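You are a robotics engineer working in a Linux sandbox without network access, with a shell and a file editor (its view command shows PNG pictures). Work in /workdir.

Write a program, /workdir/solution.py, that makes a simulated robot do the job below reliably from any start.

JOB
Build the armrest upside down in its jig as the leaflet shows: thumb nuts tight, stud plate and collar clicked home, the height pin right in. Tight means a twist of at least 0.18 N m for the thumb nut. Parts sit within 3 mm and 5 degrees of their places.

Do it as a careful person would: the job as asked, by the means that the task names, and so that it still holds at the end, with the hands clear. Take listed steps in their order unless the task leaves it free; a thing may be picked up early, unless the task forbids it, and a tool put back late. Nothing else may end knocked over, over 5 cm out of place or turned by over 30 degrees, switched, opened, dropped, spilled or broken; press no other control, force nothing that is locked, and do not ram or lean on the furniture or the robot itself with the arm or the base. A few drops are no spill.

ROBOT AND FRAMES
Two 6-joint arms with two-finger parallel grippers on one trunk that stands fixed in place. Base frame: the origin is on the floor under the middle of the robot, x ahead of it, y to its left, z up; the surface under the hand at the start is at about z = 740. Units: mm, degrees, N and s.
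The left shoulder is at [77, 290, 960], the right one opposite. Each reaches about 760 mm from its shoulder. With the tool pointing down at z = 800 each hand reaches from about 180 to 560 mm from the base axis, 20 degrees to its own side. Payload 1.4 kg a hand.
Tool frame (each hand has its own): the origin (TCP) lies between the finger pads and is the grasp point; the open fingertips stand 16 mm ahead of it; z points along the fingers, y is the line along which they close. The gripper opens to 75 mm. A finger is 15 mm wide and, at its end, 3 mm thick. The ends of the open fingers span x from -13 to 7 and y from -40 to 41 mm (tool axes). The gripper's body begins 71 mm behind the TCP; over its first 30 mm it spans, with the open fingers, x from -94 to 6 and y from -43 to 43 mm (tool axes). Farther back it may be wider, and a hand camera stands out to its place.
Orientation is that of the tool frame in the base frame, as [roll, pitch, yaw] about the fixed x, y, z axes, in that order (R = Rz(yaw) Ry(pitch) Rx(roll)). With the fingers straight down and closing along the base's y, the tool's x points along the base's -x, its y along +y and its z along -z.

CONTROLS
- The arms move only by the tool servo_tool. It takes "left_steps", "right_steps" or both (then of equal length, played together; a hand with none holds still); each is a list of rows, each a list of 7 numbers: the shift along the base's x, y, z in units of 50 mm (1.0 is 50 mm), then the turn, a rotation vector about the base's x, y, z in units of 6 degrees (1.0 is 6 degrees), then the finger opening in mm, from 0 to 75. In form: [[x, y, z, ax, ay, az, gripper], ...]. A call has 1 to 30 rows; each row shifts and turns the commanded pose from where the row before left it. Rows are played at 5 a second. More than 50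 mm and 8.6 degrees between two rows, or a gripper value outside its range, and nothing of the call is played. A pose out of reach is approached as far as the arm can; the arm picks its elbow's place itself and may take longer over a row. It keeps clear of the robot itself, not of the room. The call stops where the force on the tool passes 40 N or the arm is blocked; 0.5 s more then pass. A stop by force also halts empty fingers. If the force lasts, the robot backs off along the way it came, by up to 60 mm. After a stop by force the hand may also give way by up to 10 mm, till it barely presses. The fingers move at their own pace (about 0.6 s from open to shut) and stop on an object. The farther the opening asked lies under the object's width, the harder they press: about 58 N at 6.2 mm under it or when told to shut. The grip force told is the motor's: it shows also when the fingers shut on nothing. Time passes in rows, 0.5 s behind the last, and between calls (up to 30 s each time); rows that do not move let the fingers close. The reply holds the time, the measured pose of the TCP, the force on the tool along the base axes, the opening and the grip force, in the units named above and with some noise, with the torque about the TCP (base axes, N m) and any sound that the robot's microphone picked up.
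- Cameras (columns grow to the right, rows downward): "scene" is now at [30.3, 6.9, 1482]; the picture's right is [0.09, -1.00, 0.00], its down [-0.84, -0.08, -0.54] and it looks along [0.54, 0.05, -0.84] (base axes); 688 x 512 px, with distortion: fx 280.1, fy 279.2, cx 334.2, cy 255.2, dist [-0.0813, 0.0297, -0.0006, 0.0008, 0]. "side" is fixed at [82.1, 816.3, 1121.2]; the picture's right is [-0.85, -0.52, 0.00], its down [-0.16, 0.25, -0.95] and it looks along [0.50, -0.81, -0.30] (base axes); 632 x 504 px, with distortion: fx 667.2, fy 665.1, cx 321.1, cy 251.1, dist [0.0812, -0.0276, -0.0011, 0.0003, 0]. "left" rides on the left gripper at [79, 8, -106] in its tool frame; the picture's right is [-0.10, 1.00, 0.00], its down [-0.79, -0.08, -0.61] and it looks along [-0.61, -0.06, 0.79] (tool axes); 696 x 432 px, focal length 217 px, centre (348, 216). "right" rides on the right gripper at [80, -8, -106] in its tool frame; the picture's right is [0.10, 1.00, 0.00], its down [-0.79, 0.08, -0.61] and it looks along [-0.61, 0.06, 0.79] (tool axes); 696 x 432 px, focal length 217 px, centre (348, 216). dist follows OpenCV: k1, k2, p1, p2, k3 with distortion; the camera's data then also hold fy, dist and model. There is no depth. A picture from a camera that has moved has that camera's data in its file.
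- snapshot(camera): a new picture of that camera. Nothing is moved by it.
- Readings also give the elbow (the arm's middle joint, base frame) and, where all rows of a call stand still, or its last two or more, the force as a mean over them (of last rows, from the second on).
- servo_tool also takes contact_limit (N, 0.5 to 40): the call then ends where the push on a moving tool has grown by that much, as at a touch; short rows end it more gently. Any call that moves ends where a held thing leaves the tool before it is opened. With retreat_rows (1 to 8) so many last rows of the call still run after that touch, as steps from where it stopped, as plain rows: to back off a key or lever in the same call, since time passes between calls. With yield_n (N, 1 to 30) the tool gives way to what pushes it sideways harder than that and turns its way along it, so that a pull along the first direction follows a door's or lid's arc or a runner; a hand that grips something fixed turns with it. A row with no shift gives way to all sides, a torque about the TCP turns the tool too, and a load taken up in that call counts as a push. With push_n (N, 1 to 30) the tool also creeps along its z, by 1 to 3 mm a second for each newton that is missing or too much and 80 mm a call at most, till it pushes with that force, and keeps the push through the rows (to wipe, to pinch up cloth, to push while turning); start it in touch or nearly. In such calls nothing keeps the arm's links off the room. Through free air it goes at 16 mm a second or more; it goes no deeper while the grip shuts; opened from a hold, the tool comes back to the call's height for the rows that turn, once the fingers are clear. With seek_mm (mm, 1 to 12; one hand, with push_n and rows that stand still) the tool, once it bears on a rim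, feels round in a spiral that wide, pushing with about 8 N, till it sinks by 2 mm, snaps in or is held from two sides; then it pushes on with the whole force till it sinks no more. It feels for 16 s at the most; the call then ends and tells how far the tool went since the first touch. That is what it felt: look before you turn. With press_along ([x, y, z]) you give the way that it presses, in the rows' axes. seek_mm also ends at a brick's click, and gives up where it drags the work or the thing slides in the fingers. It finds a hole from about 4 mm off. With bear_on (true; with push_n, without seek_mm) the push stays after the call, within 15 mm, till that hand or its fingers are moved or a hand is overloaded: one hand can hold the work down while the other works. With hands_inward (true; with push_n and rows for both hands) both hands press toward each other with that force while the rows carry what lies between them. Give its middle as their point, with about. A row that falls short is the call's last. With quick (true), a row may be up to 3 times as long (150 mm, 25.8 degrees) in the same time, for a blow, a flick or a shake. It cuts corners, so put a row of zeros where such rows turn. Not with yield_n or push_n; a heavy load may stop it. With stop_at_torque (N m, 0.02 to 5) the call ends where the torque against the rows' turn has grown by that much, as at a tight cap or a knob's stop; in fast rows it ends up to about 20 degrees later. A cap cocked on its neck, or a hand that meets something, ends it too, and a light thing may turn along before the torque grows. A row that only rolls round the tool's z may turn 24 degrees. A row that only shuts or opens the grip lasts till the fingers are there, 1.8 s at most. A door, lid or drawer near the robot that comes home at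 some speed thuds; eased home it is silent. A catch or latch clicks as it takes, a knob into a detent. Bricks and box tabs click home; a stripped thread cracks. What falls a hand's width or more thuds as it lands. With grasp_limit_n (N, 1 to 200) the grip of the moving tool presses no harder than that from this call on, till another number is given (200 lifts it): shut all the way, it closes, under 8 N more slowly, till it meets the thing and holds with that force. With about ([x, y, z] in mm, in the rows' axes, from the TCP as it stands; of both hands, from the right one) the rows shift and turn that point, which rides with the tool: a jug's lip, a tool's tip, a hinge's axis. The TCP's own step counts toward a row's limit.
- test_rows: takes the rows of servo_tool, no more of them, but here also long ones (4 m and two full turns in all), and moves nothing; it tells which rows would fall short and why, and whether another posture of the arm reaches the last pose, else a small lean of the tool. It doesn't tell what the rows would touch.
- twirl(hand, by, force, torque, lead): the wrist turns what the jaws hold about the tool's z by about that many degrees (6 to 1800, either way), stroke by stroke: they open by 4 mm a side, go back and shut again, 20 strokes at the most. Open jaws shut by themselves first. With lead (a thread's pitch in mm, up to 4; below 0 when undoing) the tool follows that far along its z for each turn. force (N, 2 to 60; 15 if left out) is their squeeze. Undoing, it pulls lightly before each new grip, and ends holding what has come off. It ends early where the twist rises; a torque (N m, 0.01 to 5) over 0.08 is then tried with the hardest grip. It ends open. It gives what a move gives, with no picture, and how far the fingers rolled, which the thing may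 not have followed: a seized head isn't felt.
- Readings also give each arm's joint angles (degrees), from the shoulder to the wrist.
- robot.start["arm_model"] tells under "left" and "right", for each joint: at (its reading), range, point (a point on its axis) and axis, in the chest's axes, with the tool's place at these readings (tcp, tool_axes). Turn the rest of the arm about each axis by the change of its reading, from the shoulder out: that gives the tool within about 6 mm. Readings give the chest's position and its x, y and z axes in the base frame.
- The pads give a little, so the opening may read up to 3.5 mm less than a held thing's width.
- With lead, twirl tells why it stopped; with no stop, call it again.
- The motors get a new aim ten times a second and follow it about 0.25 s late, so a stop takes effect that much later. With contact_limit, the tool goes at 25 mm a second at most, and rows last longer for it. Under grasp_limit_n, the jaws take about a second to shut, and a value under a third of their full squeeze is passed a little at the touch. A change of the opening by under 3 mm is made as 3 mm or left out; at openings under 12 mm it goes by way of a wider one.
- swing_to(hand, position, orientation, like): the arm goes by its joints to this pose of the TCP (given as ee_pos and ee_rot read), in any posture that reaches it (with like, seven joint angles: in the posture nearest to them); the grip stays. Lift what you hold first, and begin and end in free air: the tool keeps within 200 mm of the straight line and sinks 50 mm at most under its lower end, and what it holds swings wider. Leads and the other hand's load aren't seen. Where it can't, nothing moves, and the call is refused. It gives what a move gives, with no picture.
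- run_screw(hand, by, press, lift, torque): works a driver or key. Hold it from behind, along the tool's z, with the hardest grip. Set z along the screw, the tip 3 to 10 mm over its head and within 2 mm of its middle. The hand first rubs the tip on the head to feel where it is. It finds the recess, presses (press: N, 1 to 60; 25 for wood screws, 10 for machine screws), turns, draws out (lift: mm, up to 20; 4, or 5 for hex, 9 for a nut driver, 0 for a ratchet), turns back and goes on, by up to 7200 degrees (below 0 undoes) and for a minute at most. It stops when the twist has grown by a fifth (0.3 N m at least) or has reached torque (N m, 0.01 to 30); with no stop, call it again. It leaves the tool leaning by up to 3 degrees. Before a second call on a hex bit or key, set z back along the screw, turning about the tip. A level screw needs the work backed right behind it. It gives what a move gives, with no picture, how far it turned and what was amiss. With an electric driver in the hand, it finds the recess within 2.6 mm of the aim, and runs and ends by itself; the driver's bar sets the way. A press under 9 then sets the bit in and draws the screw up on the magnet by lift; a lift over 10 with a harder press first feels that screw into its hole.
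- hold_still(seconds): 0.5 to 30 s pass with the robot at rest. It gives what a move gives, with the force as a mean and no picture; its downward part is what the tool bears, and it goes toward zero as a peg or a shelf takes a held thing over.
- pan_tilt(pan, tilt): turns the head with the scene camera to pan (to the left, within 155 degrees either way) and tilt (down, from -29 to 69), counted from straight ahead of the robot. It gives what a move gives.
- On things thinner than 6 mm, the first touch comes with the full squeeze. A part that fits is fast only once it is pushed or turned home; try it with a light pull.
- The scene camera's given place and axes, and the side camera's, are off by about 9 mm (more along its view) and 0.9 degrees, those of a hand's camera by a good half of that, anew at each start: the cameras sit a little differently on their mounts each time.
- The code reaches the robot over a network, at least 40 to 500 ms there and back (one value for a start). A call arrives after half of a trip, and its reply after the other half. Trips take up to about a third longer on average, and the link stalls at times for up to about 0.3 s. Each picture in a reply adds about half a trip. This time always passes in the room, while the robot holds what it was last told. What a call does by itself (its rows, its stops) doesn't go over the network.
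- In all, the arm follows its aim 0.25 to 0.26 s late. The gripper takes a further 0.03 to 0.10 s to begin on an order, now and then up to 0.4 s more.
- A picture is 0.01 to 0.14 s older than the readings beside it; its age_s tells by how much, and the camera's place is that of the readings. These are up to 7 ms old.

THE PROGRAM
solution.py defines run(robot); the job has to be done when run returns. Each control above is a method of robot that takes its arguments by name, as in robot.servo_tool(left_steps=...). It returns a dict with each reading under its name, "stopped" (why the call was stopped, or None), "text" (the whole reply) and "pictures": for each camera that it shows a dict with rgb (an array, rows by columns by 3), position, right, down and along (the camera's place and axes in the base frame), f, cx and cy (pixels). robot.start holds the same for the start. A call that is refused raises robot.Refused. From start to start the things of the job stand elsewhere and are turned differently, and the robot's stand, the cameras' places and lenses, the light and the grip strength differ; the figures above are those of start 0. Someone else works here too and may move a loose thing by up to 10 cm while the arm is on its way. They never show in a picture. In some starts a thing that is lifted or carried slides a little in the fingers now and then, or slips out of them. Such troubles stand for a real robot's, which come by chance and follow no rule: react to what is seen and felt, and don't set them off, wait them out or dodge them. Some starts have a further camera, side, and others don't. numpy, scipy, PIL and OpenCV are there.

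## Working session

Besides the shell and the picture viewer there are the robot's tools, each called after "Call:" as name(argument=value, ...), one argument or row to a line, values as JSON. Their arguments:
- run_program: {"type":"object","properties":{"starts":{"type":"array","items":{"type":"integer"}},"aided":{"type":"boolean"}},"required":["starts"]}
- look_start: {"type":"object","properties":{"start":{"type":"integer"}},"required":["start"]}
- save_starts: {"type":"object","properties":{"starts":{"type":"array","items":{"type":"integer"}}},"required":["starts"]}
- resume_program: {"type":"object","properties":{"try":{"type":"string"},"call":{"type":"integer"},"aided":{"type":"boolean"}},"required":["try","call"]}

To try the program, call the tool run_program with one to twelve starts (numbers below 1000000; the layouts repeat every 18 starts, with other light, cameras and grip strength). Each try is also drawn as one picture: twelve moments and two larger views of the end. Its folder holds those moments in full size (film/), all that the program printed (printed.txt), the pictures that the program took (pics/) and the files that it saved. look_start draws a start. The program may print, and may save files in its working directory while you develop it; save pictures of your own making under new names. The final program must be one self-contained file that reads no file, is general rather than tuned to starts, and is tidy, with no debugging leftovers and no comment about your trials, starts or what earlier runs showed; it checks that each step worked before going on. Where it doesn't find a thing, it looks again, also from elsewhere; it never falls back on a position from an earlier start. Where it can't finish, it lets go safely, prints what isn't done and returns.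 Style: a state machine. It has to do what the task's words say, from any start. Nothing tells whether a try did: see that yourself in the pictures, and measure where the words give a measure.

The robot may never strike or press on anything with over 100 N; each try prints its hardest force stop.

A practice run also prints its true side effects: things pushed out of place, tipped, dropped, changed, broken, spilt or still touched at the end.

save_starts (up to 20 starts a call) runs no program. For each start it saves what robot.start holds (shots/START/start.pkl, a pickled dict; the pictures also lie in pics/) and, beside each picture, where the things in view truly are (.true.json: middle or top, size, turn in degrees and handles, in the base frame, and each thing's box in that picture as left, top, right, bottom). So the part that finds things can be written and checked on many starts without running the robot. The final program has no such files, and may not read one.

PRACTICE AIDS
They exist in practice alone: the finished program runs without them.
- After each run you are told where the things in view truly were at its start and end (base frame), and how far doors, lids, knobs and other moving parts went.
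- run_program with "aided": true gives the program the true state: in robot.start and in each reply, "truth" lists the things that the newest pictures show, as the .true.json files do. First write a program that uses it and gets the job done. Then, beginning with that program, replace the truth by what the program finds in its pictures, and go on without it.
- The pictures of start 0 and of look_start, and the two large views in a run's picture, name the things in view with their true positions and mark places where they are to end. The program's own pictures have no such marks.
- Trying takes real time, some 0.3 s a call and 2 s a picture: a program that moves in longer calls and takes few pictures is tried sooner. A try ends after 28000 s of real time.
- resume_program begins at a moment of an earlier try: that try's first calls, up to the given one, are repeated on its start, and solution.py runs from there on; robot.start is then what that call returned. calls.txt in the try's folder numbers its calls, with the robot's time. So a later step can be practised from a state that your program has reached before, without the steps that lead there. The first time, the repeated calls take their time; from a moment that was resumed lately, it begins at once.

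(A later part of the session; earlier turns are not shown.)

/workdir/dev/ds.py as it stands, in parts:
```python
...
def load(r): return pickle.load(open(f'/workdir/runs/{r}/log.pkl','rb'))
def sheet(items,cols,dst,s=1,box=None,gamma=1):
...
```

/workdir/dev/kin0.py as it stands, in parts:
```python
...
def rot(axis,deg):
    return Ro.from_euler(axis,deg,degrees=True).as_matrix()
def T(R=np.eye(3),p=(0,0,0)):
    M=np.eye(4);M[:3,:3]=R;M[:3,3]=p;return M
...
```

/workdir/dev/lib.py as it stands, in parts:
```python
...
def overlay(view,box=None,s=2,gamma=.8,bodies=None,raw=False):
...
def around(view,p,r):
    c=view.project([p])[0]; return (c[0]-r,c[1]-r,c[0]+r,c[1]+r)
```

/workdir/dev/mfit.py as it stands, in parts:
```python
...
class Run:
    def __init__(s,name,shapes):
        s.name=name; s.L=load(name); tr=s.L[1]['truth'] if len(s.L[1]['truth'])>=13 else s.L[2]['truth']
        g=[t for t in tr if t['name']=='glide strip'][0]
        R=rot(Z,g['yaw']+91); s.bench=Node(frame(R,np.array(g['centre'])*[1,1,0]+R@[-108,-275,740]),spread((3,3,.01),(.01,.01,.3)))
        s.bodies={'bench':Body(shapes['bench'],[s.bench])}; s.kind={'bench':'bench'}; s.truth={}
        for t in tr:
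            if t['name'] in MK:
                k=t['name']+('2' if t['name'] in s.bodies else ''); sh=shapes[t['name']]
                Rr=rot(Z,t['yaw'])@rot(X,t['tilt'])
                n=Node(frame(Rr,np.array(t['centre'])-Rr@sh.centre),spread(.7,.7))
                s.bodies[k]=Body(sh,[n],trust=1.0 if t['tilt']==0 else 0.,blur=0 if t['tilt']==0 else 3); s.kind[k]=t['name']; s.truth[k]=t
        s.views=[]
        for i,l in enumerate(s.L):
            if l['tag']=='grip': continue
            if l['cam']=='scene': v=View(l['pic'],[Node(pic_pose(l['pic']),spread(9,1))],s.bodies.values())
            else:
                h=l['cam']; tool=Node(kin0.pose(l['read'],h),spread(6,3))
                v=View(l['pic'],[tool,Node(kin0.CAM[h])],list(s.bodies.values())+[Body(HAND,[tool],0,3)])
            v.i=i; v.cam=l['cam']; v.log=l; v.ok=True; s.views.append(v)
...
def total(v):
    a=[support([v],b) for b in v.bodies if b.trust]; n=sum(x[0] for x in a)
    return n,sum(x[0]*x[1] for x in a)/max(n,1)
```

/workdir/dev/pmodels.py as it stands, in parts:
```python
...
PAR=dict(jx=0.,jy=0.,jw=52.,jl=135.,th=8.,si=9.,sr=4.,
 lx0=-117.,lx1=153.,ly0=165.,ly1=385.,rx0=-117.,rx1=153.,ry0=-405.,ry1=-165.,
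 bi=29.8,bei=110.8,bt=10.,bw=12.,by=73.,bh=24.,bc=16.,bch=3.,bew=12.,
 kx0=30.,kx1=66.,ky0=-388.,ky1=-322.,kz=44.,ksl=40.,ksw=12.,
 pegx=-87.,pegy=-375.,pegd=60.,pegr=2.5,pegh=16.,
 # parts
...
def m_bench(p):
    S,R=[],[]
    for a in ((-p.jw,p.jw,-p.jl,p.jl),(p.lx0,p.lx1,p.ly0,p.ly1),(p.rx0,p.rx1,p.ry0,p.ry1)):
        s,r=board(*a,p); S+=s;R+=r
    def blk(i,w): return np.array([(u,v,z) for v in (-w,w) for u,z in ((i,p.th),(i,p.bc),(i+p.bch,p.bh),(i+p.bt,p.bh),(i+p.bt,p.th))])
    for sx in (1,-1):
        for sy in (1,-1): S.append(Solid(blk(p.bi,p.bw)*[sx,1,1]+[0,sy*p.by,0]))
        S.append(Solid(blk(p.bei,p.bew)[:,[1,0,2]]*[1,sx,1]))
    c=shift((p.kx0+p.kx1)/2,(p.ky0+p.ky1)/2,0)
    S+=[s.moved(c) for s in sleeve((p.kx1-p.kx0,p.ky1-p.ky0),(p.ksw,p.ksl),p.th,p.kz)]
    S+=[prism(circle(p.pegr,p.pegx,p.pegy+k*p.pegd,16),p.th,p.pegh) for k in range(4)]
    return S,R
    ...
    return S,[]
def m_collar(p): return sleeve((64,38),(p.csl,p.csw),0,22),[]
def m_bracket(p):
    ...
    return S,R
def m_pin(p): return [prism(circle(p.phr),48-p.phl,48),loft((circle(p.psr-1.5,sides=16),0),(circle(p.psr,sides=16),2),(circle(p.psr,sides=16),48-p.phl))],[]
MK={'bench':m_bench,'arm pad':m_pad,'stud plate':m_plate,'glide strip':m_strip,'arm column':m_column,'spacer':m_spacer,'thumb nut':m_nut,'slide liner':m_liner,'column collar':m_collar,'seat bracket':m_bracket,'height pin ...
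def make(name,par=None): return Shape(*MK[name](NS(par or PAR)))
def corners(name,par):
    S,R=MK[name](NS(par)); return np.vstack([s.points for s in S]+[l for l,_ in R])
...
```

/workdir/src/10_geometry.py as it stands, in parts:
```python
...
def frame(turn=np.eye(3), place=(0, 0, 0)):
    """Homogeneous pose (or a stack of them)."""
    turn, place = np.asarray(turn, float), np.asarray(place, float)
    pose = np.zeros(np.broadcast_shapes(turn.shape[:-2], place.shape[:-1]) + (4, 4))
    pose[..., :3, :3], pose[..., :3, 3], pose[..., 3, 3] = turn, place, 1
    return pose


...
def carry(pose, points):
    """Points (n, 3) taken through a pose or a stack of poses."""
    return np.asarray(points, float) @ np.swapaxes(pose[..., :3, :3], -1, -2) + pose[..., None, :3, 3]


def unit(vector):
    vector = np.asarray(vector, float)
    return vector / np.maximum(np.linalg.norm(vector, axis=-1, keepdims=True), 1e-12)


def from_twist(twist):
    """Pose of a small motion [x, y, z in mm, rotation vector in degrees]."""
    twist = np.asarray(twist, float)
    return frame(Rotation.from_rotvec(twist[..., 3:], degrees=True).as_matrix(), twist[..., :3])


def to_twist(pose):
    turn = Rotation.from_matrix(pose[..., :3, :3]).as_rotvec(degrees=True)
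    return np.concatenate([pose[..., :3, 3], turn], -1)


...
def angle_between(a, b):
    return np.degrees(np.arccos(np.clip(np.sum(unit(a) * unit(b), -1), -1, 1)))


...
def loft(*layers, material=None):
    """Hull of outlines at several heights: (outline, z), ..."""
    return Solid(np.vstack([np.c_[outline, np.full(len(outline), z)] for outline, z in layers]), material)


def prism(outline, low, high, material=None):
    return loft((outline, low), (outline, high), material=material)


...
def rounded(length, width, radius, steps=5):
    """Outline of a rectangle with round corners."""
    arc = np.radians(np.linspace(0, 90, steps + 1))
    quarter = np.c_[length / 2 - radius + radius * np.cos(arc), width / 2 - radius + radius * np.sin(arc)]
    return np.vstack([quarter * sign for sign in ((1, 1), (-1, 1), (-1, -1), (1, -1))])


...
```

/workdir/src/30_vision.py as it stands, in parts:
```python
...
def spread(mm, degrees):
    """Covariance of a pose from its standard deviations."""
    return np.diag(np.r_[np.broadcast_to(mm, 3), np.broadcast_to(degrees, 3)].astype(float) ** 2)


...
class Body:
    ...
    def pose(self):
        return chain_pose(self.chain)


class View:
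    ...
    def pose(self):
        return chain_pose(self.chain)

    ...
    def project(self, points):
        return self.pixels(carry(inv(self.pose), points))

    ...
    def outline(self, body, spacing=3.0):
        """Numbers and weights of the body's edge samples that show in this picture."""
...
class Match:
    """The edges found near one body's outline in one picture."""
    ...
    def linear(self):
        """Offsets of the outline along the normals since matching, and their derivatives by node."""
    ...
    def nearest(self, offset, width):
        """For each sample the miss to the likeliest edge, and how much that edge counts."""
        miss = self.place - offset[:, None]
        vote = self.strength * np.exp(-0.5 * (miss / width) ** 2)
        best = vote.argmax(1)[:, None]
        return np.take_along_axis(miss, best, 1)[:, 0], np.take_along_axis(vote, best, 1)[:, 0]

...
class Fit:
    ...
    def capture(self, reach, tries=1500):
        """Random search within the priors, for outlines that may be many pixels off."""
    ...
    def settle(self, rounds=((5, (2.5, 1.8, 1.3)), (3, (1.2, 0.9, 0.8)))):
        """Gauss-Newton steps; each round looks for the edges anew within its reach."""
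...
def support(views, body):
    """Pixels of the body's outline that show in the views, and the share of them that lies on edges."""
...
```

View /workdir/tmp/a.png

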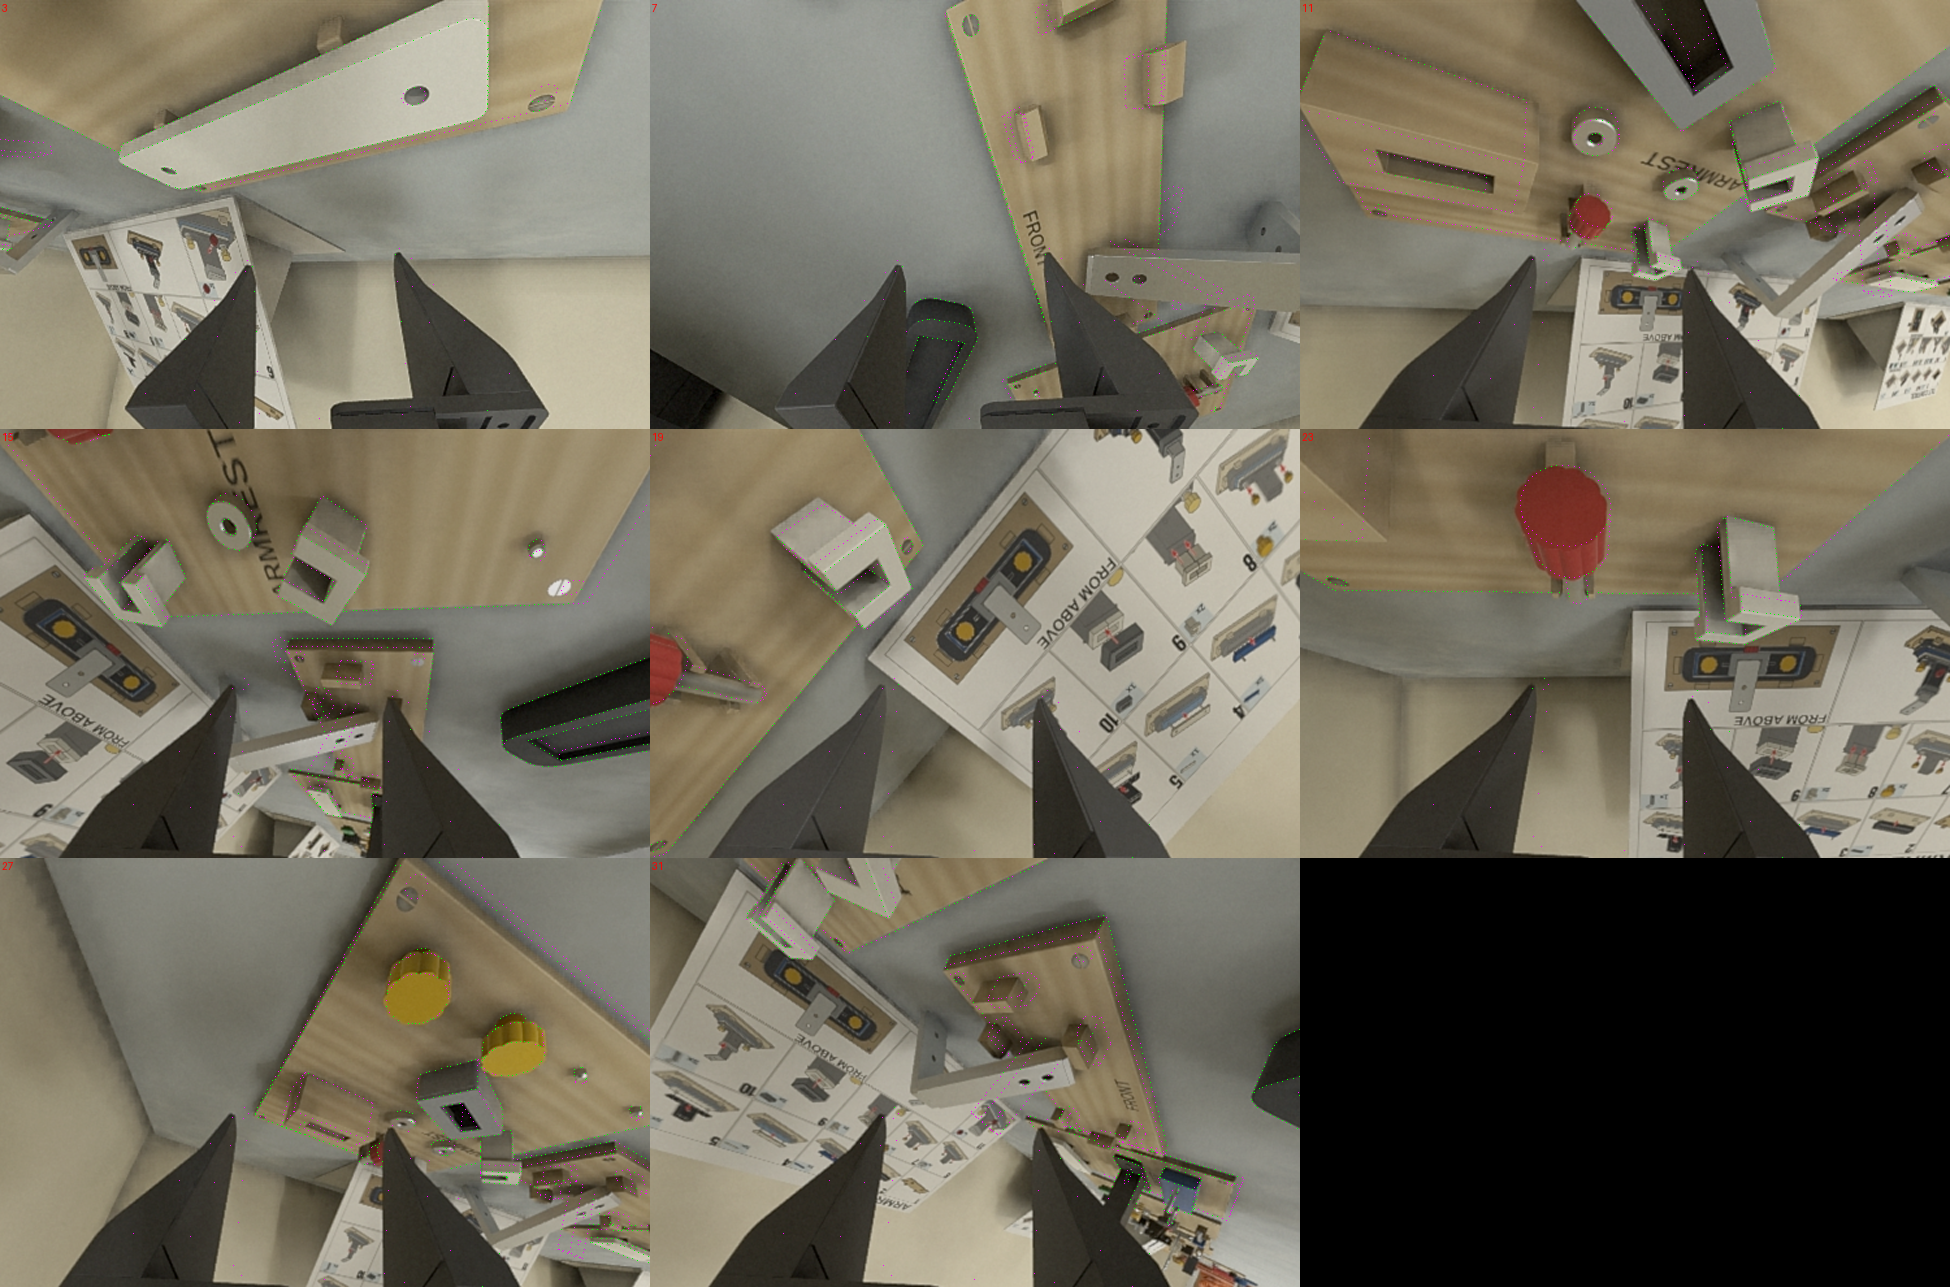

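```bash
cd /workdir; python3 - <<'E'
import re
s=open('dev/pmodels.py').read()
s=s.replace("(-p.jw,p.jw,-p.jl,p.jl)","(p.jx-p.jw,p.jx+p.jw,-p.jl,p.jl)").replace("jx=0.","jx=-5.").replace("lx0=-117.,lx1=153.","lx0=-121.,lx1=149.").replace("rx0=-117.,rx1=153.","rx0=-121.,rx1=149.").replace("pegx=-87.","pegx=-92.").replace("kx0=30.,kx1=66.,ky0=-388.,ky1=-322.,kz=44.","kx0=25.,kx1=61.,ky0=-388.,ky1=-322.,kz=38.")
open('dev/pmodels.py','w').write(s)
s=open('dev/mfit.py').read()
s=s.replace("[-108,-275,740]","[-103,-275,740]")
s+='''
def reshape(runs,shapes):
    for k in MK: shapes[k]=make(k)
    for r in runs:
        for k,b in r.bodies.items(): b.shape=shapes[r.kind[k]]
def bundle(runs,shapes,names,reach,widths,sig=2.0,verbose=False):
    nodes=[]
    for r in runs:
        nodes+=[b.chain[0] for b in r.bodies.values()]+[v.chain[0] for v in r.views if v.ok]
    ix={n:6*i for i,n in enumerate(nodes)}; N=6*len(nodes); NP=len(names)
    for n in nodes:
        if not hasattr(n,'prior'): n.prior=n.pose.copy()
    dV={}
    for k in MK:
        base=corners(k,PAR); d={}
        for j,nm in enumerate(names):
            q=dict(PAR); q[nm]+=.01; c=(corners(k,q)-base)/.01
            if np.abs(c).max()>1e-6: d[j]=c
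        dV[k]=d
    ms=[]
    for r in runs:
        for v in r.views:
            if not v.ok: continue
            for k,b in r.bodies.items():
                if b.trust and b in v.bodies:
                    m=Match(v,b,reach)
                    if len(m.index): m.kind=r.kind[k]; ms.append(m)
    dp=np.zeros(NP)
    for w in widths:
        H=np.zeros((N+NP,N+NP)); g=np.zeros(N+NP)
        for n in nodes:
            i=ix[n]; I=np.linalg.inv(n.cov); H[i:i+6,i:i+6]+=I; g[i:i+6]-=I@to_twist(inv(n.prior)@n.pose)
        H[N:,N:]+=np.eye(NP)/sig**2; g[N:]-=dp/sig**2
        for m in ms:
            off,sl=m.linear(); sh=m.body.shape; cols=[];J=[]
            for n,j in sl.items():
                if n in ix: cols+=list(range(ix[n],ix[n]+6)); J.append(j)
            push=m.push@(inv(m.view.pose)@m.body.pose)[:3,:3]; e=sh.ends[m.index]; t=sh.share[m.index,None]
            for j,c in dV[m.kind].items():
                col=np.sum(push*(c[e[:,0]]*(1-t)+c[e[:,1]]*t),1); cols.append(N+j); J.append(col[:,None]); off=off+col*dp[j]
            J=np.hstack(J); miss,vote=m.nearest(off,w); W=vote*m.weight/(25*.25)
            H[np.ix_(cols,cols)]+=J.T@(W[:,None]*J); g[cols]+=J.T@(W*miss)
        st=np.linalg.solve(H,g)
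        for n in nodes: n.pose=n.pose@from_twist(st[ix[n]:ix[n]+6])
        dp+=st[N:]
    for nm,d in zip(names,dp): PAR[nm]+=float(d)
    reshape(runs,shapes)
    sd=np.sqrt(np.diag(np.linalg.inv(H))[N:])
    if verbose: print(' '.join(f'{n}={PAR[n]:.2f}({s:.2f})' for n,s in zip(names,sd)))
def register(r):
    for v in r.views:
        n=v.chain[0]
        if not hasattr(n,'prior'): n.prior=n.pose.copy()
        n.pose=n.prior.copy(); f=Fit([v],[n]); f.capture(36 if v.cam!='scene' else 14); f.capture(10); f.settle()
        a=total(v); v.ok=a[1]>.42 and a[0]>1500
def save(runs,f='tmp/state.pkl'):
    json.dump(PAR,open('/workdir/dev/par.json','w'))
    pickle.dump({r.name:([(v.chain[0].pose,v.ok,v.chain[0].prior) for v in r.views],{k:(b.chain[0].pose,b.chain[0].cov,getattr(b.chain[0],'prior',b.chain[0].pose),b.trust) for k,b in r.bodies.items()}) for r in runs},open('/workdir/'+f,'wb'))
def restore(f='tmp/state.pkl'):
    shapes={k:make(k) for k in MK}; runs=[]
    for name,(vs,bs) in pickle.load(open('/workdir/'+f,'rb')).items():
        r=Run(name,shapes); runs.append(r)
        for v,(p,ok,pr) in zip(r.views,vs): v.chain[0].pose=p; v.ok=ok; v.chain[0].prior=pr
        for k,(p,c,pr,t) in bs.items():
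            b=r.bodies[k]; b.chain[0].pose=p; b.chain[0].cov=c; b.chain[0].prior=pr; b.trust=t; b.blur=0 if t else 3
        fixpad(r)
    return runs,shapes
def fixpad(r):
    if r.name=='006_start15':
        for v in r.views: v.bodies=[b for b in v.bodies if b is not r.bodies['arm pad']]
'''
open('dev/mfit.py','w').write(s)
E
python3 - <<'E'
import sys,time; sys.path.insert(0,'dev')
from mfit import *
shapes={k:make(k) for k in MK}
runs=[Run(n,shapes) for n in ('006_start0','006_start2','006_start15')]
for r in runs: fixpad(r)
names=[k for k in PAR if k not in ('th','jy','stz','spr','btt','bft','bang','bh1','bh2','bhr','bf1','bf2','bfr','bfl','btl','phl','phr','psr','cr')]
for it in range(2):
    for r in runs: register(r); print(sum(v.ok for v in r.views),len(r.views))
    for reach,w in ((8,(4,3,3)),(6,(3,2,2)),(4,(1.5,1.2,1.2))): bundle(runs,shapes,names,reach,w)
bundle(runs,shapes,names,3,(1,.9,.9),verbose=True)
for r in runs: print(r.bench.pose[:3,3], np.array([total(v)[1] for v in r.views]))
save(runs)
E
```

```text
27 37
26 35
30 36
36 37
31 35
32 36
jx=-7.46(0.03) jw=52.65(0.03) jl=135.10(0.06) si=8.86(0.03) sr=4.14(0.03) lx0=-120.58(0.08) lx1=149.72(0.13) ly0=165.89(0.07) ly1=385.78(0.14) rx0=-121.05(0.06) rx1=150.30(0.11) ry0=-407.59(0.14) ry1=-166.62(0.07) bi=29.97(0.03) bei=111.36(0.06) bt=12.02(0.04) bw=11.93(0.03) by=72.43(0.05) bh=27.74(0.03) bc=22.37(0.09) bch=2.94(0.05) bew=14.00(0.03) kx0=20.13(0.07) kx1=46.99(0.09) ky0=-387.85(0.13) ky1=-317.26(0.11) kz=41.91(0.04) ksl=37.83(0.34) ksw=0.03(2.00) pegx=-95.90(0.07) pegy=-377.88(0.19) pegd=60.47(0.07) pegr=2.68(0.03) pegh=12.77(0.08) padr=17.23(0.13) recl=180.56(0.16) recw=39.46(0.06) recd=5.88(0.05) plt=14.01(0.06) plr=0.84(0.10) stx=66.15(0.06) str=2.76(0.03) gsr=5.08(0.21) gsh=3.66(0.07) cbt=5.89(0.07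) cbr=8.33(0.37) ctl=55.37(0.11) ctw=29.47(0.07) cil=48.86(0.48) ciw=22.33(0.16) chz=42.37(0.17) chr=3.84(0.12) cgl=43.96(0.25) cgh=29.96(0.24) cgw=2.12(0.03) cbh=3.42(0.22) sph=3.29(0.05) nkr=13.32(0.03) nkz=12.06(0.07) nbr=6.72(0.06) nhr=3.00(2.00) lfh=9.50(0.04) lbl=23.27(0.05) lbw=21.18(0.06) lsl=19.45(0.04) lsw=13.19(0.04) csl=41.68(0.09) csw=15.42(0.05)
[508.09  51.39 740.  ] [0.65 0.56 0.67 0.63 0.61 0.65 0.55 0.79 0.71 0.59 0.56 0.67 0.51 0.48 0.59 0.6  0.59 0.77 0.66 0.62 0.72 0.64 0.63 0.6  0.62 0.62 0.39 0.43 0.63 0.61 0.62 0.59 0.61
 0.65 0.62 0.48 0.5 ]
[508.7    0.77 740.  ] [0.71 0.7  0.72 0.72 0.8  0.88 0.67 0.69 0.7  0.72 0.72 0.66 0.64 0.6  0.75 0.76 0.63 0.63 0.63 0.61 0.64 0.61 0.66 0.6  0.69 0.73 0.7  0.68 0.66 0.68 0.68 0.63 0.65
 0.45 0.72]
[558.52   0.54 740.  ] [0.69 0.6  0.71 0.6  0.45 0.63 0.81 0.64 0.68 0.67 0.64 0.55 0.63 0.63 0.67 0.7  0.67 0.56 0.66 0.24 0.68 0.74 0.67 0.64 0.29 0.61 0.64 0.71 0.66 0.74 0.72 0.72 0.69
 0.68 0.4  0.61]
```

```bash
cd /workdir; cat >> dev/mfit.py <<'E'
def best_views(runs,kind,n,point=None,only=None,spreadv=25):
    c=[]
    for r in runs:
        for k,b in r.bodies.items():
            if r.kind[k]!=kind or (only and not only(r,k)): continue
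            p=carry(b.pose,[b.shape.centre if point is None else point])[0]
            for v in r.views:
                if not v.ok or v.cam=='scene' or b not in v.bodies: continue
                s=carry(inv(v.pose),[p])[0]; px=v.project([p])[0]
                if s[2]>30 and 60<px[0]<640 and 25<px[1]<215: c.append((s[2]*(0.8 if r.name.endswith('t2') else 1),v,b,p,unit(carry(inv(b.pose),[v.pose[:3,3]])[0]-b.shape.centre),r))
    c.sort(key=lambda x:x[0]); out=[]
    for x in c:
        if all(angle_between(x[4],y[4])>spreadv for y in out): out.append(x)
    return out[:n]
def tiles(sel,mm,size=380,raw=False,gamma=.7):
    out=[]
    for _,v,b,p,_,r in sel:
        rad=int(mm*217/carry(inv(v.pose),[p])[0][2]); bx=[int(x) for x in around(v,p,rad)]; bx[2]=bx[0]+2*rad; bx[3]=bx[1]+2*rad
        out.append((f'{r.name[9:]}:{v.i}',overlay(v,bx,size/2/rad,gamma=gamma,bodies=[b],raw=raw)))
    return out
E
python3 - <<'E'
import sys,time; sys.path.insert(0,'dev')
from mfit import *
runs,shapes=restore()
t=tiles(best_views(runs,'bench',5,(35,-352,35)),50)+tiles(best_views(runs,'slide liner',5),30)+tiles(best_views(runs,'column collar',5),45)+tiles(best_views(runs,'thumb nut',5),22)
sheet(t,5,'tmp/a.png')
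E
```

```text
(no output)
```

View /workdir/tmp/a.png

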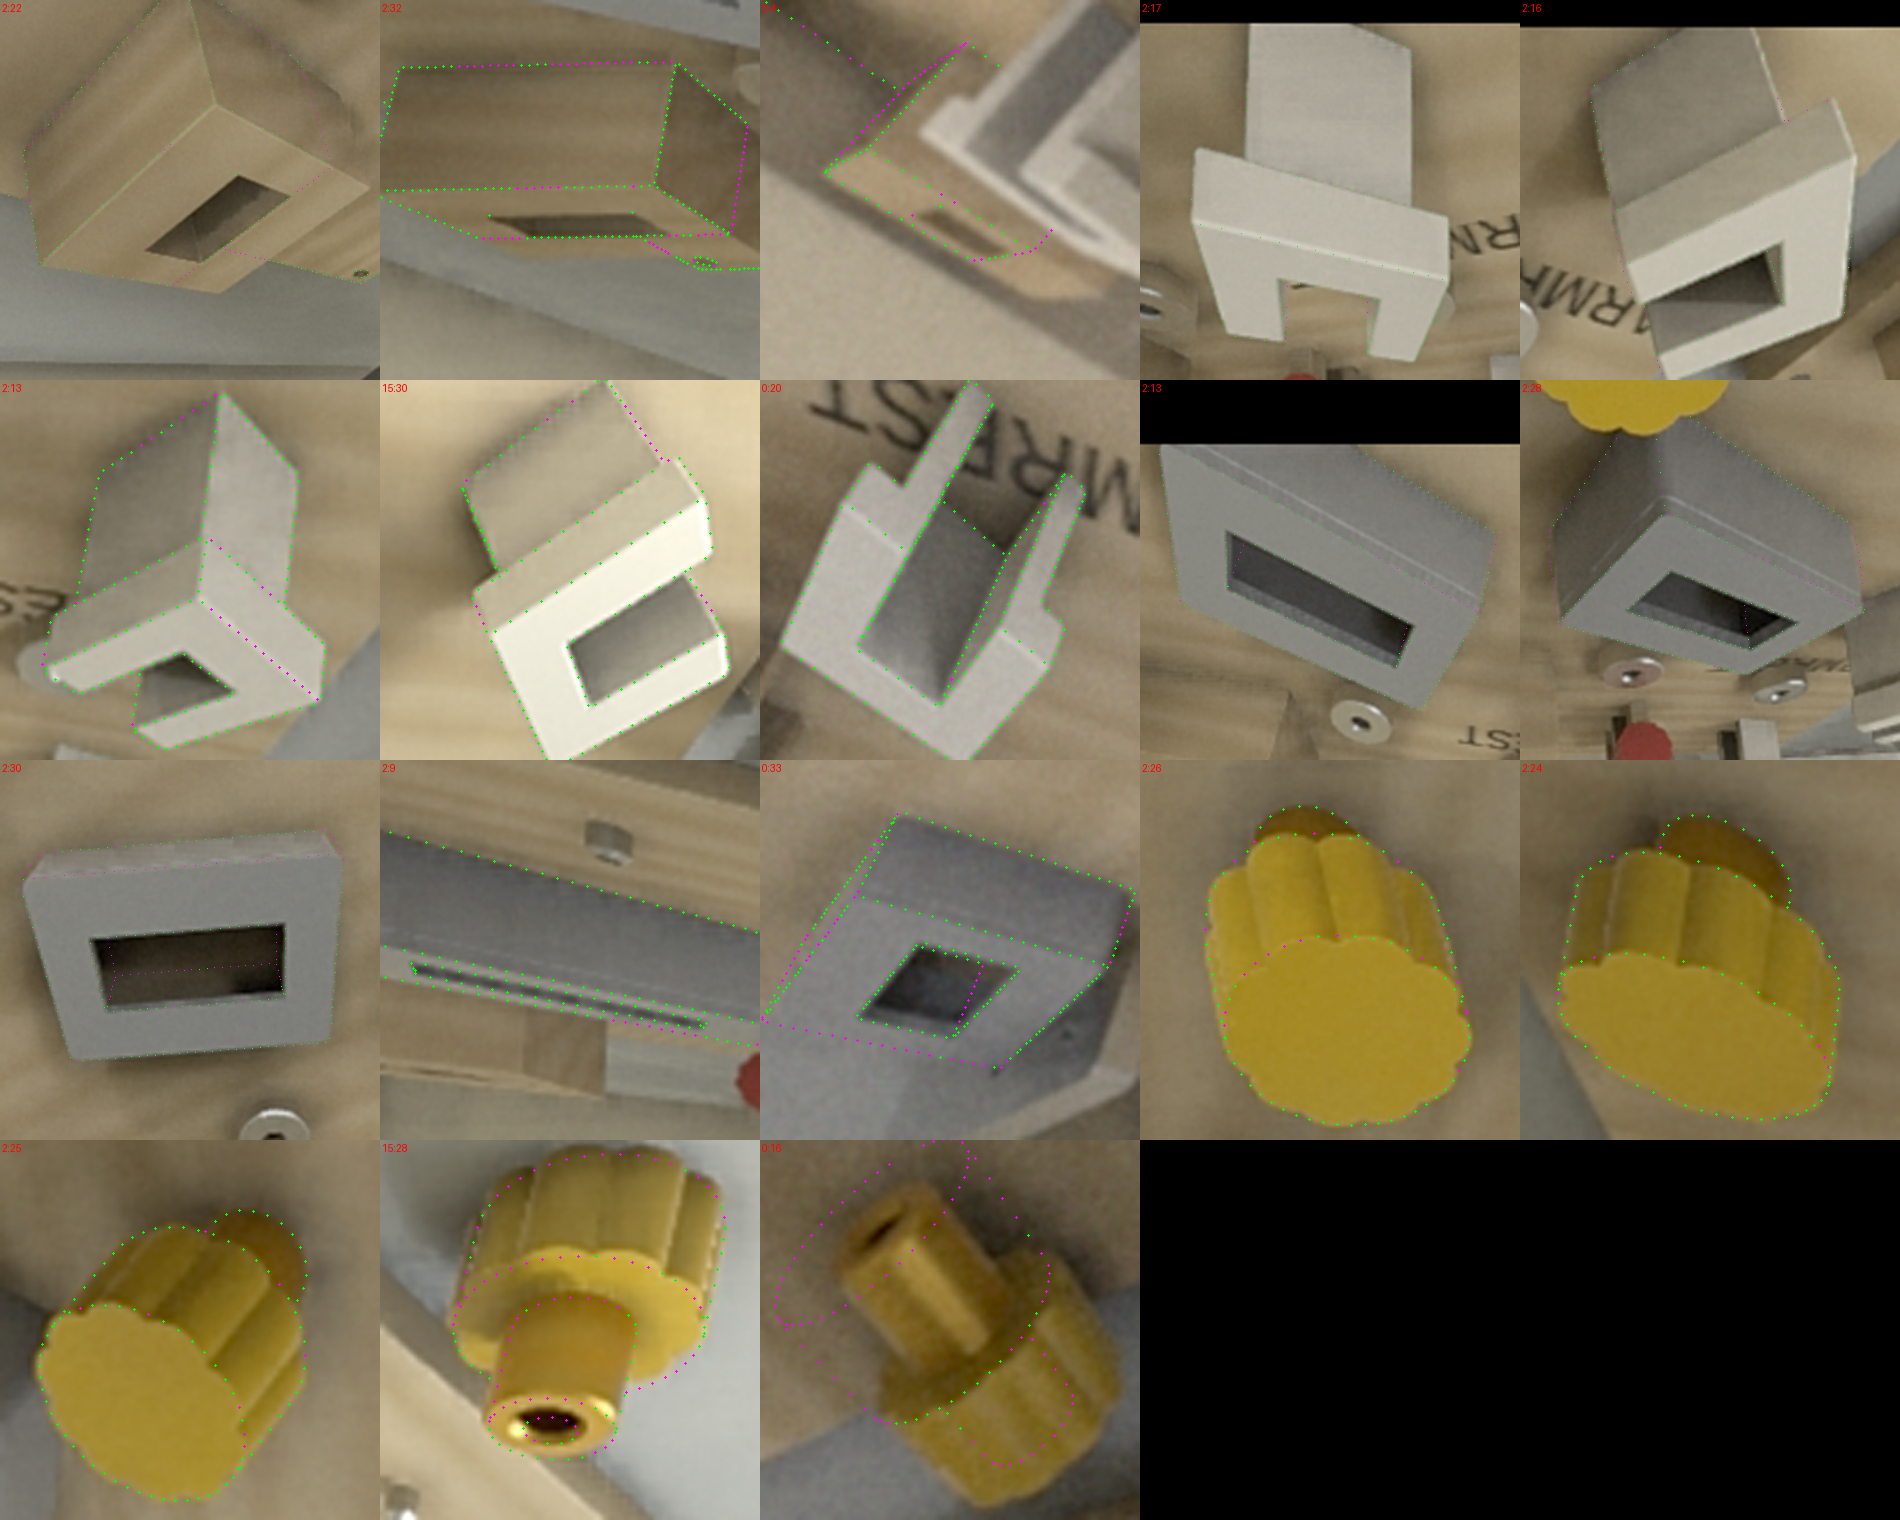

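```bash
cd /workdir; python3 - <<'E'
import sys,time; sys.path.insert(0,'dev')
from mfit import *
runs,shapes=restore()
t=tiles(best_views(runs,'seat bracket',10),85,raw=True)+tiles(best_views(runs,'height pin',5),35,raw=True)+tiles(best_views(runs,'arm column',5,(0,0,80),spreadv=12),50,raw=True,gamma=.45)
sheet(t,5,'tmp/a.png')
E
```

```text
(no output)
```

View /workdir/tmp/a.png

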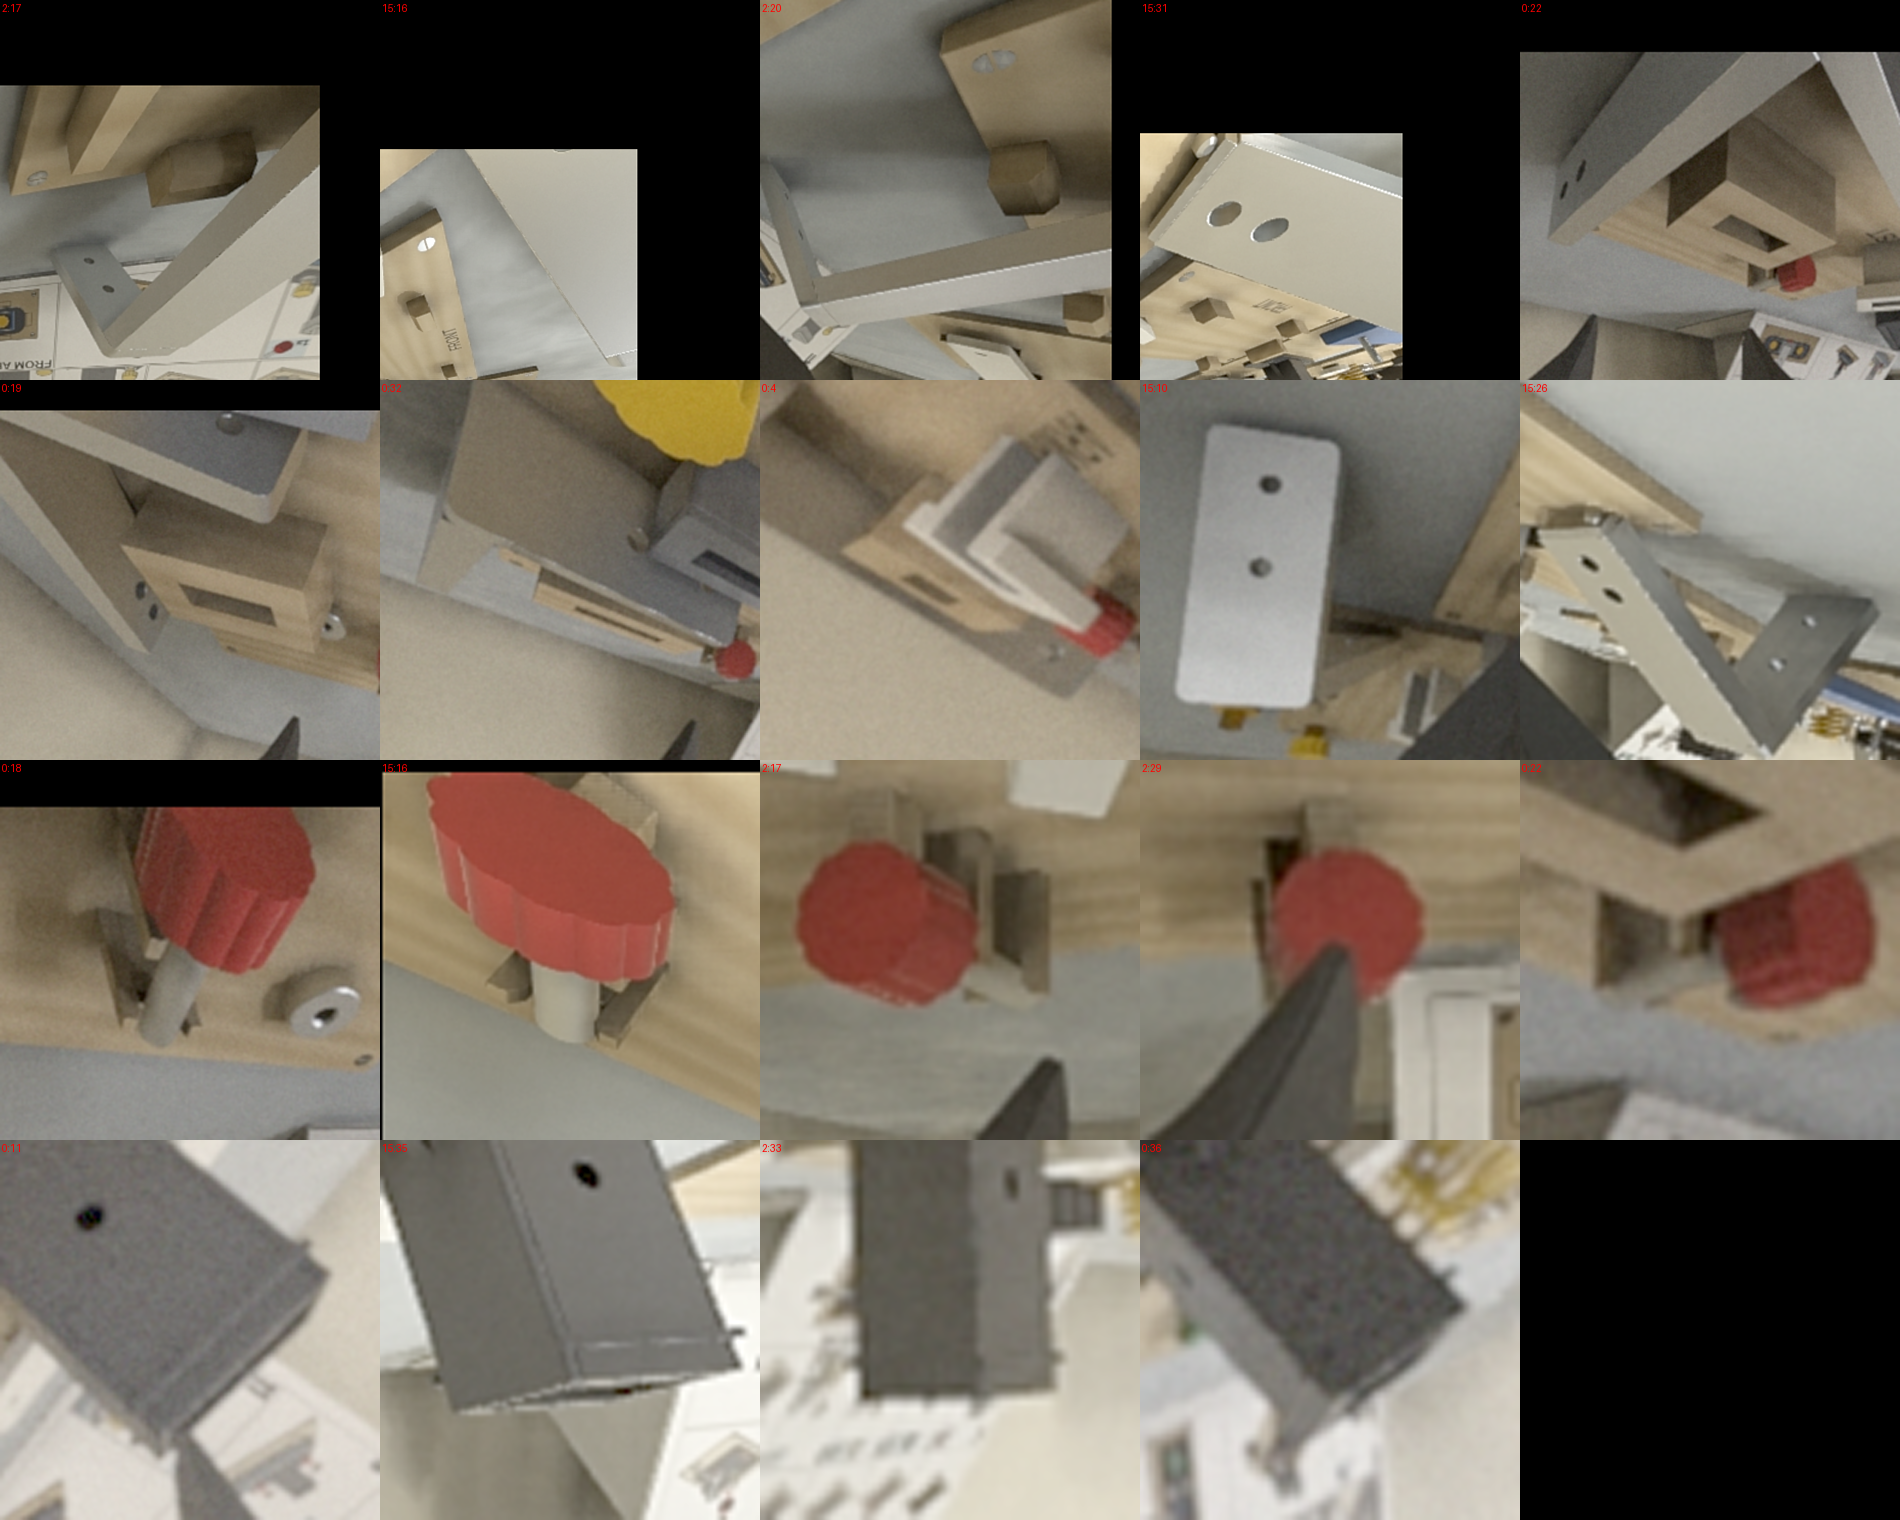

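```bash
cd /workdir; python3 - <<'E'
import json
s=open('dev/pmodels.py').read()
a=s.index("def m_collar"); b=s.index("def m_pin")
s=s[:a]+'''def ring(outline,inner,lo,hi):
    a,b=np.divide(inner,2); w=outline[:,1].max()
    end=np.vstack([outline[outline[:,0]>0],[(a,w),(a,-w)]])
    return [box((-a,a),(s*b,s*w),(lo,hi)) for s in (1,-1)]+[prism(end*s,lo,hi) for s in (1,-1)]
def m_collar(p):
    o=rounded(64,38,p.cr,2)
    return ring(o,(p.csl,p.csw),22-p.clid,22)+ring(o,(56.8,30.8),0,22-p.clid),[]
def m_bracket(p):
    t=p.btt/2; r=lambda a,b:np.array([(x,y) for x in (-a,a) for y in (-b,b)])
    S=[loft((r(19-p.btc,t-p.btc),0),(r(19,t),p.btz),(r(19,t),135-p.bft)),prism(rounded(38,p.bfl,p.bfc,3)+[0,p.bfl/2-t],135-p.bft,135)]
    R=[rim((0,s*t,z),Y*s,p.bhr) for s in (1,-1) for z in (p.bh1,p.bh2)]
    R+=[rim((0,y,z),Z*k,p.bfr) for y in (p.bf1,p.bf2) for z,k in ((135,1),(135-p.bft,-1))]
    return S,R
'''+s[b:]
open('dev/pmodels.py','w').write(s)
p=json.load(open('dev/par.json'))
p.update(kx0=20.,kx1=64.,ksw=13.5,ksl=39.,clid=4.,cr=3.,btt=12.,bft=8.,btc=1.5,btz=3.,bfl=91.,bfc=4.,bh1=20.,bh2=36.,bhr=4.5,bf1=40.,bf2=68.,bfr=3.3,pegh=13.)
json.dump(p,open('dev/par.json','w'))
E
python3 - <<'E'
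import sys,time; sys.path.insert(0,'dev')
from mfit import *
runs,shapes=restore()
for r in runs:
    for k,b in r.bodies.items():
        t=r.truth.get(k)
        if not t or t['tilt']==0: continue
        n=b.chain[0]; b.trust=1.; b.blur=0; res=[]
        vs=sorted([v for v in r.views if v.ok and v.cam!='scene' and len(v.outline(b)[0])>20],key=lambda v:np.linalg.norm(v.pose[:3,3]-t['centre']))[:14:2]
        if t['tilt']==180: c=[rot(Z,t['yaw'])@rot(X,180)]
        else:
            c=[rot(Z,t['yaw'])@rot(X,s*t['tilt']) for s in (1,-1)]
            if k=='seat bracket' and t['tilt']==90: c=[rot(Z,a)@rot(Y,s*90) for s in (1,-1) for a in range(-180,180,10)]
            if k=='height pin': c=[rot(Z,t['yaw']+a)@rot(X,s*90) for s in (1,-1) for a in (0,90)]
        for R in c:
            n.pose=frame(R,t['centre']-R@b.shape.centre); n.cov=spread(2,4)
            if len(c)>10: n.cov=spread(6,4)
            f=Fit(vs,[n]); f.capture(12,400); f.settle(); a=support(vs,b); res.append((a[0]*(a[1]-.3),a[1],n.pose))
        res.sort(key=lambda x:-x[0]); n.pose=res[0][2]; n.prior=n.pose.copy(); n.cov=spread(3,3)
        print(r.name,k,[(round(x[0]),round(x[1],2)) for x in res[:3]],carry(n.pose,[b.shape.centre])[0]-t['centre'],n.pose[:3,2])
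names=[k for k in PAR if k not in ('th','jy','stz','spr','bang','btl')]
for reach,w in ((7,(4,3,3)),(6,(3,2,2)),(4,(1.5,1.2,1.2))): bundle(runs,shapes,names,reach,w)
for r in runs: register(r); print(sum(v.ok for v in r.views),len(r.views))
for reach,w in ((6,(3,2,2)),(4,(1.5,1.2,1.2))): bundle(runs,shapes,names,reach,w)
bundle(runs,shapes,names,3,(1,.9,.9),verbose=True)
save(runs)
t=tiles(best_views(runs,'seat bracket',10,(0,10,70))[3:8],85)+tiles(best_views(runs,'height pin',5),35)+tiles(best_views(runs,'stud plate',5,(66,0,25),spreadv=12),40)
sheet(t,5,'tmp/a.png')
E
```

```text
006_start0 slide liner [(420, np.float64(0.46))] [-0.85  0.08  0.44] [ 0.    0.01 -1.  ]
006_start0 seat bracket [(1377, np.float64(0.66)), (542, np.float64(0.44)), (484, np.float64(0.44))] [-0.55 -0.94  0.01] [-0.99  0.17  0.  ]
006_start0 height pin [(686, np.float64(0.71)), (-143, np.float64(0.22)), (-162, np.float64(0.21))] [ 0.95 -0.29  0.19] [-1.    0.   -0.01]
006_start0 stud plate [(913, np.float64(0.6)), (-239, np.float64(0.22))] [-0.6   2.73 -1.26] [-0.99  0.08 -0.07]
006_start0 thumb nut [(778, np.float64(0.62)), (141, np.float64(0.39))] [-0.49  0.42 -0.39] [ 0.04  1.   -0.01]
006_start2 seat bracket [(2297, np.float64(0.72)), (-273, np.float64(0.19))] [ 0.66 -0.01 -0.33] [ 0.87 -0.17  0.47]
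006_start2 height pin [(564, np.float64(0.77)), (-157, np.float64(0.2)), (-188, np.float64(0.18))] [ 1.52 -0.84  0.17] [-1.    0.   -0.01]
006_start15 seat bracket [(1334, np.float64(0.64)), (-457, np.float64(0.18))] [-0.56 -0.08 -0.21] [-0.26  0.83  0.49]
006_start15 height pin [(718, np.float64(0.77)), (-100, np.float64(0.25)), (-189, np.float64(0.2))] [ 1.82 -0.87  0.18] [-1. -0. -0.]
006_start15 thumb nut [(365, np.float64(0.64))] [-0.67 -1.65  0.47] [ 0.02  0.   -1.  ]
37 37
35 35
34 36
jx=-7.37(0.03) jw=52.67(0.03) jl=135.03(0.05) si=8.82(0.03) sr=4.15(0.03) lx0=-120.54(0.07) lx1=149.87(0.12) ly0=165.95(0.07) ly1=386.09(0.13) rx0=-120.66(0.05) rx1=150.31(0.10) ry0=-406.78(0.11) ry1=-166.13(0.06) bi=29.90(0.03) bei=111.25(0.05) bt=12.00(0.03) bw=11.98(0.03) by=72.36(0.04) bh=28.02(0.03) bc=22.56(0.09) bch=2.91(0.04) bew=13.98(0.03) kx0=20.17(0.06) kx1=60.39(0.07) ky0=-387.02(0.11) ky1=-316.79(0.09) kz=42.06(0.04) ksl=39.36(0.11) ksw=13.17(0.08) pegx=-95.54(0.06) pegy=-377.12(0.17) pegd=60.38(0.07) pegr=2.69(0.03) pegh=12.80(0.07) padr=17.43(0.13) recl=180.37(0.15) recw=39.46(0.06) recd=5.89(0.05) plt=14.22(0.05) plr=0.64(0.08) stx=66.26(0.05) str=2.77(0.03) gsr=5.00(0.21) gsh=3.63(0.07) cbt=5.82(0.07) cbr=8.16(0.35) ctl=55.48(0.11) ctw=29.42(0.07) cil=48.56(0.48) ciw=22.23(0.17) chz=42.24(0.17) chr=3.90(0.12) cgl=43.89(0.24) cgh=29.97(0.23) cgw=2.12(0.03) cbh=3.36(0.21) sph=3.31(0.05) nkr=13.24(0.02) nkz=11.83(0.05) nbr=6.92(0.03) nhr=3.35(0.08) lfh=9.50(0.04) lbl=23.22(0.04) lbw=21.09(0.05) lsl=19.41(0.04) lsw=13.16(0.04) csl=41.58(0.08) csw=15.39(0.05) cr=2.23(0.08) btt=11.85(0.04) bft=8.14(0.04) bh1=17.88(0.11) bh2=35.95(0.10) bhr=4.60(0.05) bf1=40.23(0.16) bf2=68.50(0.17) bfr=3.29(0.08) bfl=91.42(0.09) phl=14.00(0.07) phr=11.84(0.02) psr=4.07(0.04) clid=3.69(0.05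) btc=1.36(0.10) btz=4.11(0.43) bfc=3.69(0.13)
```

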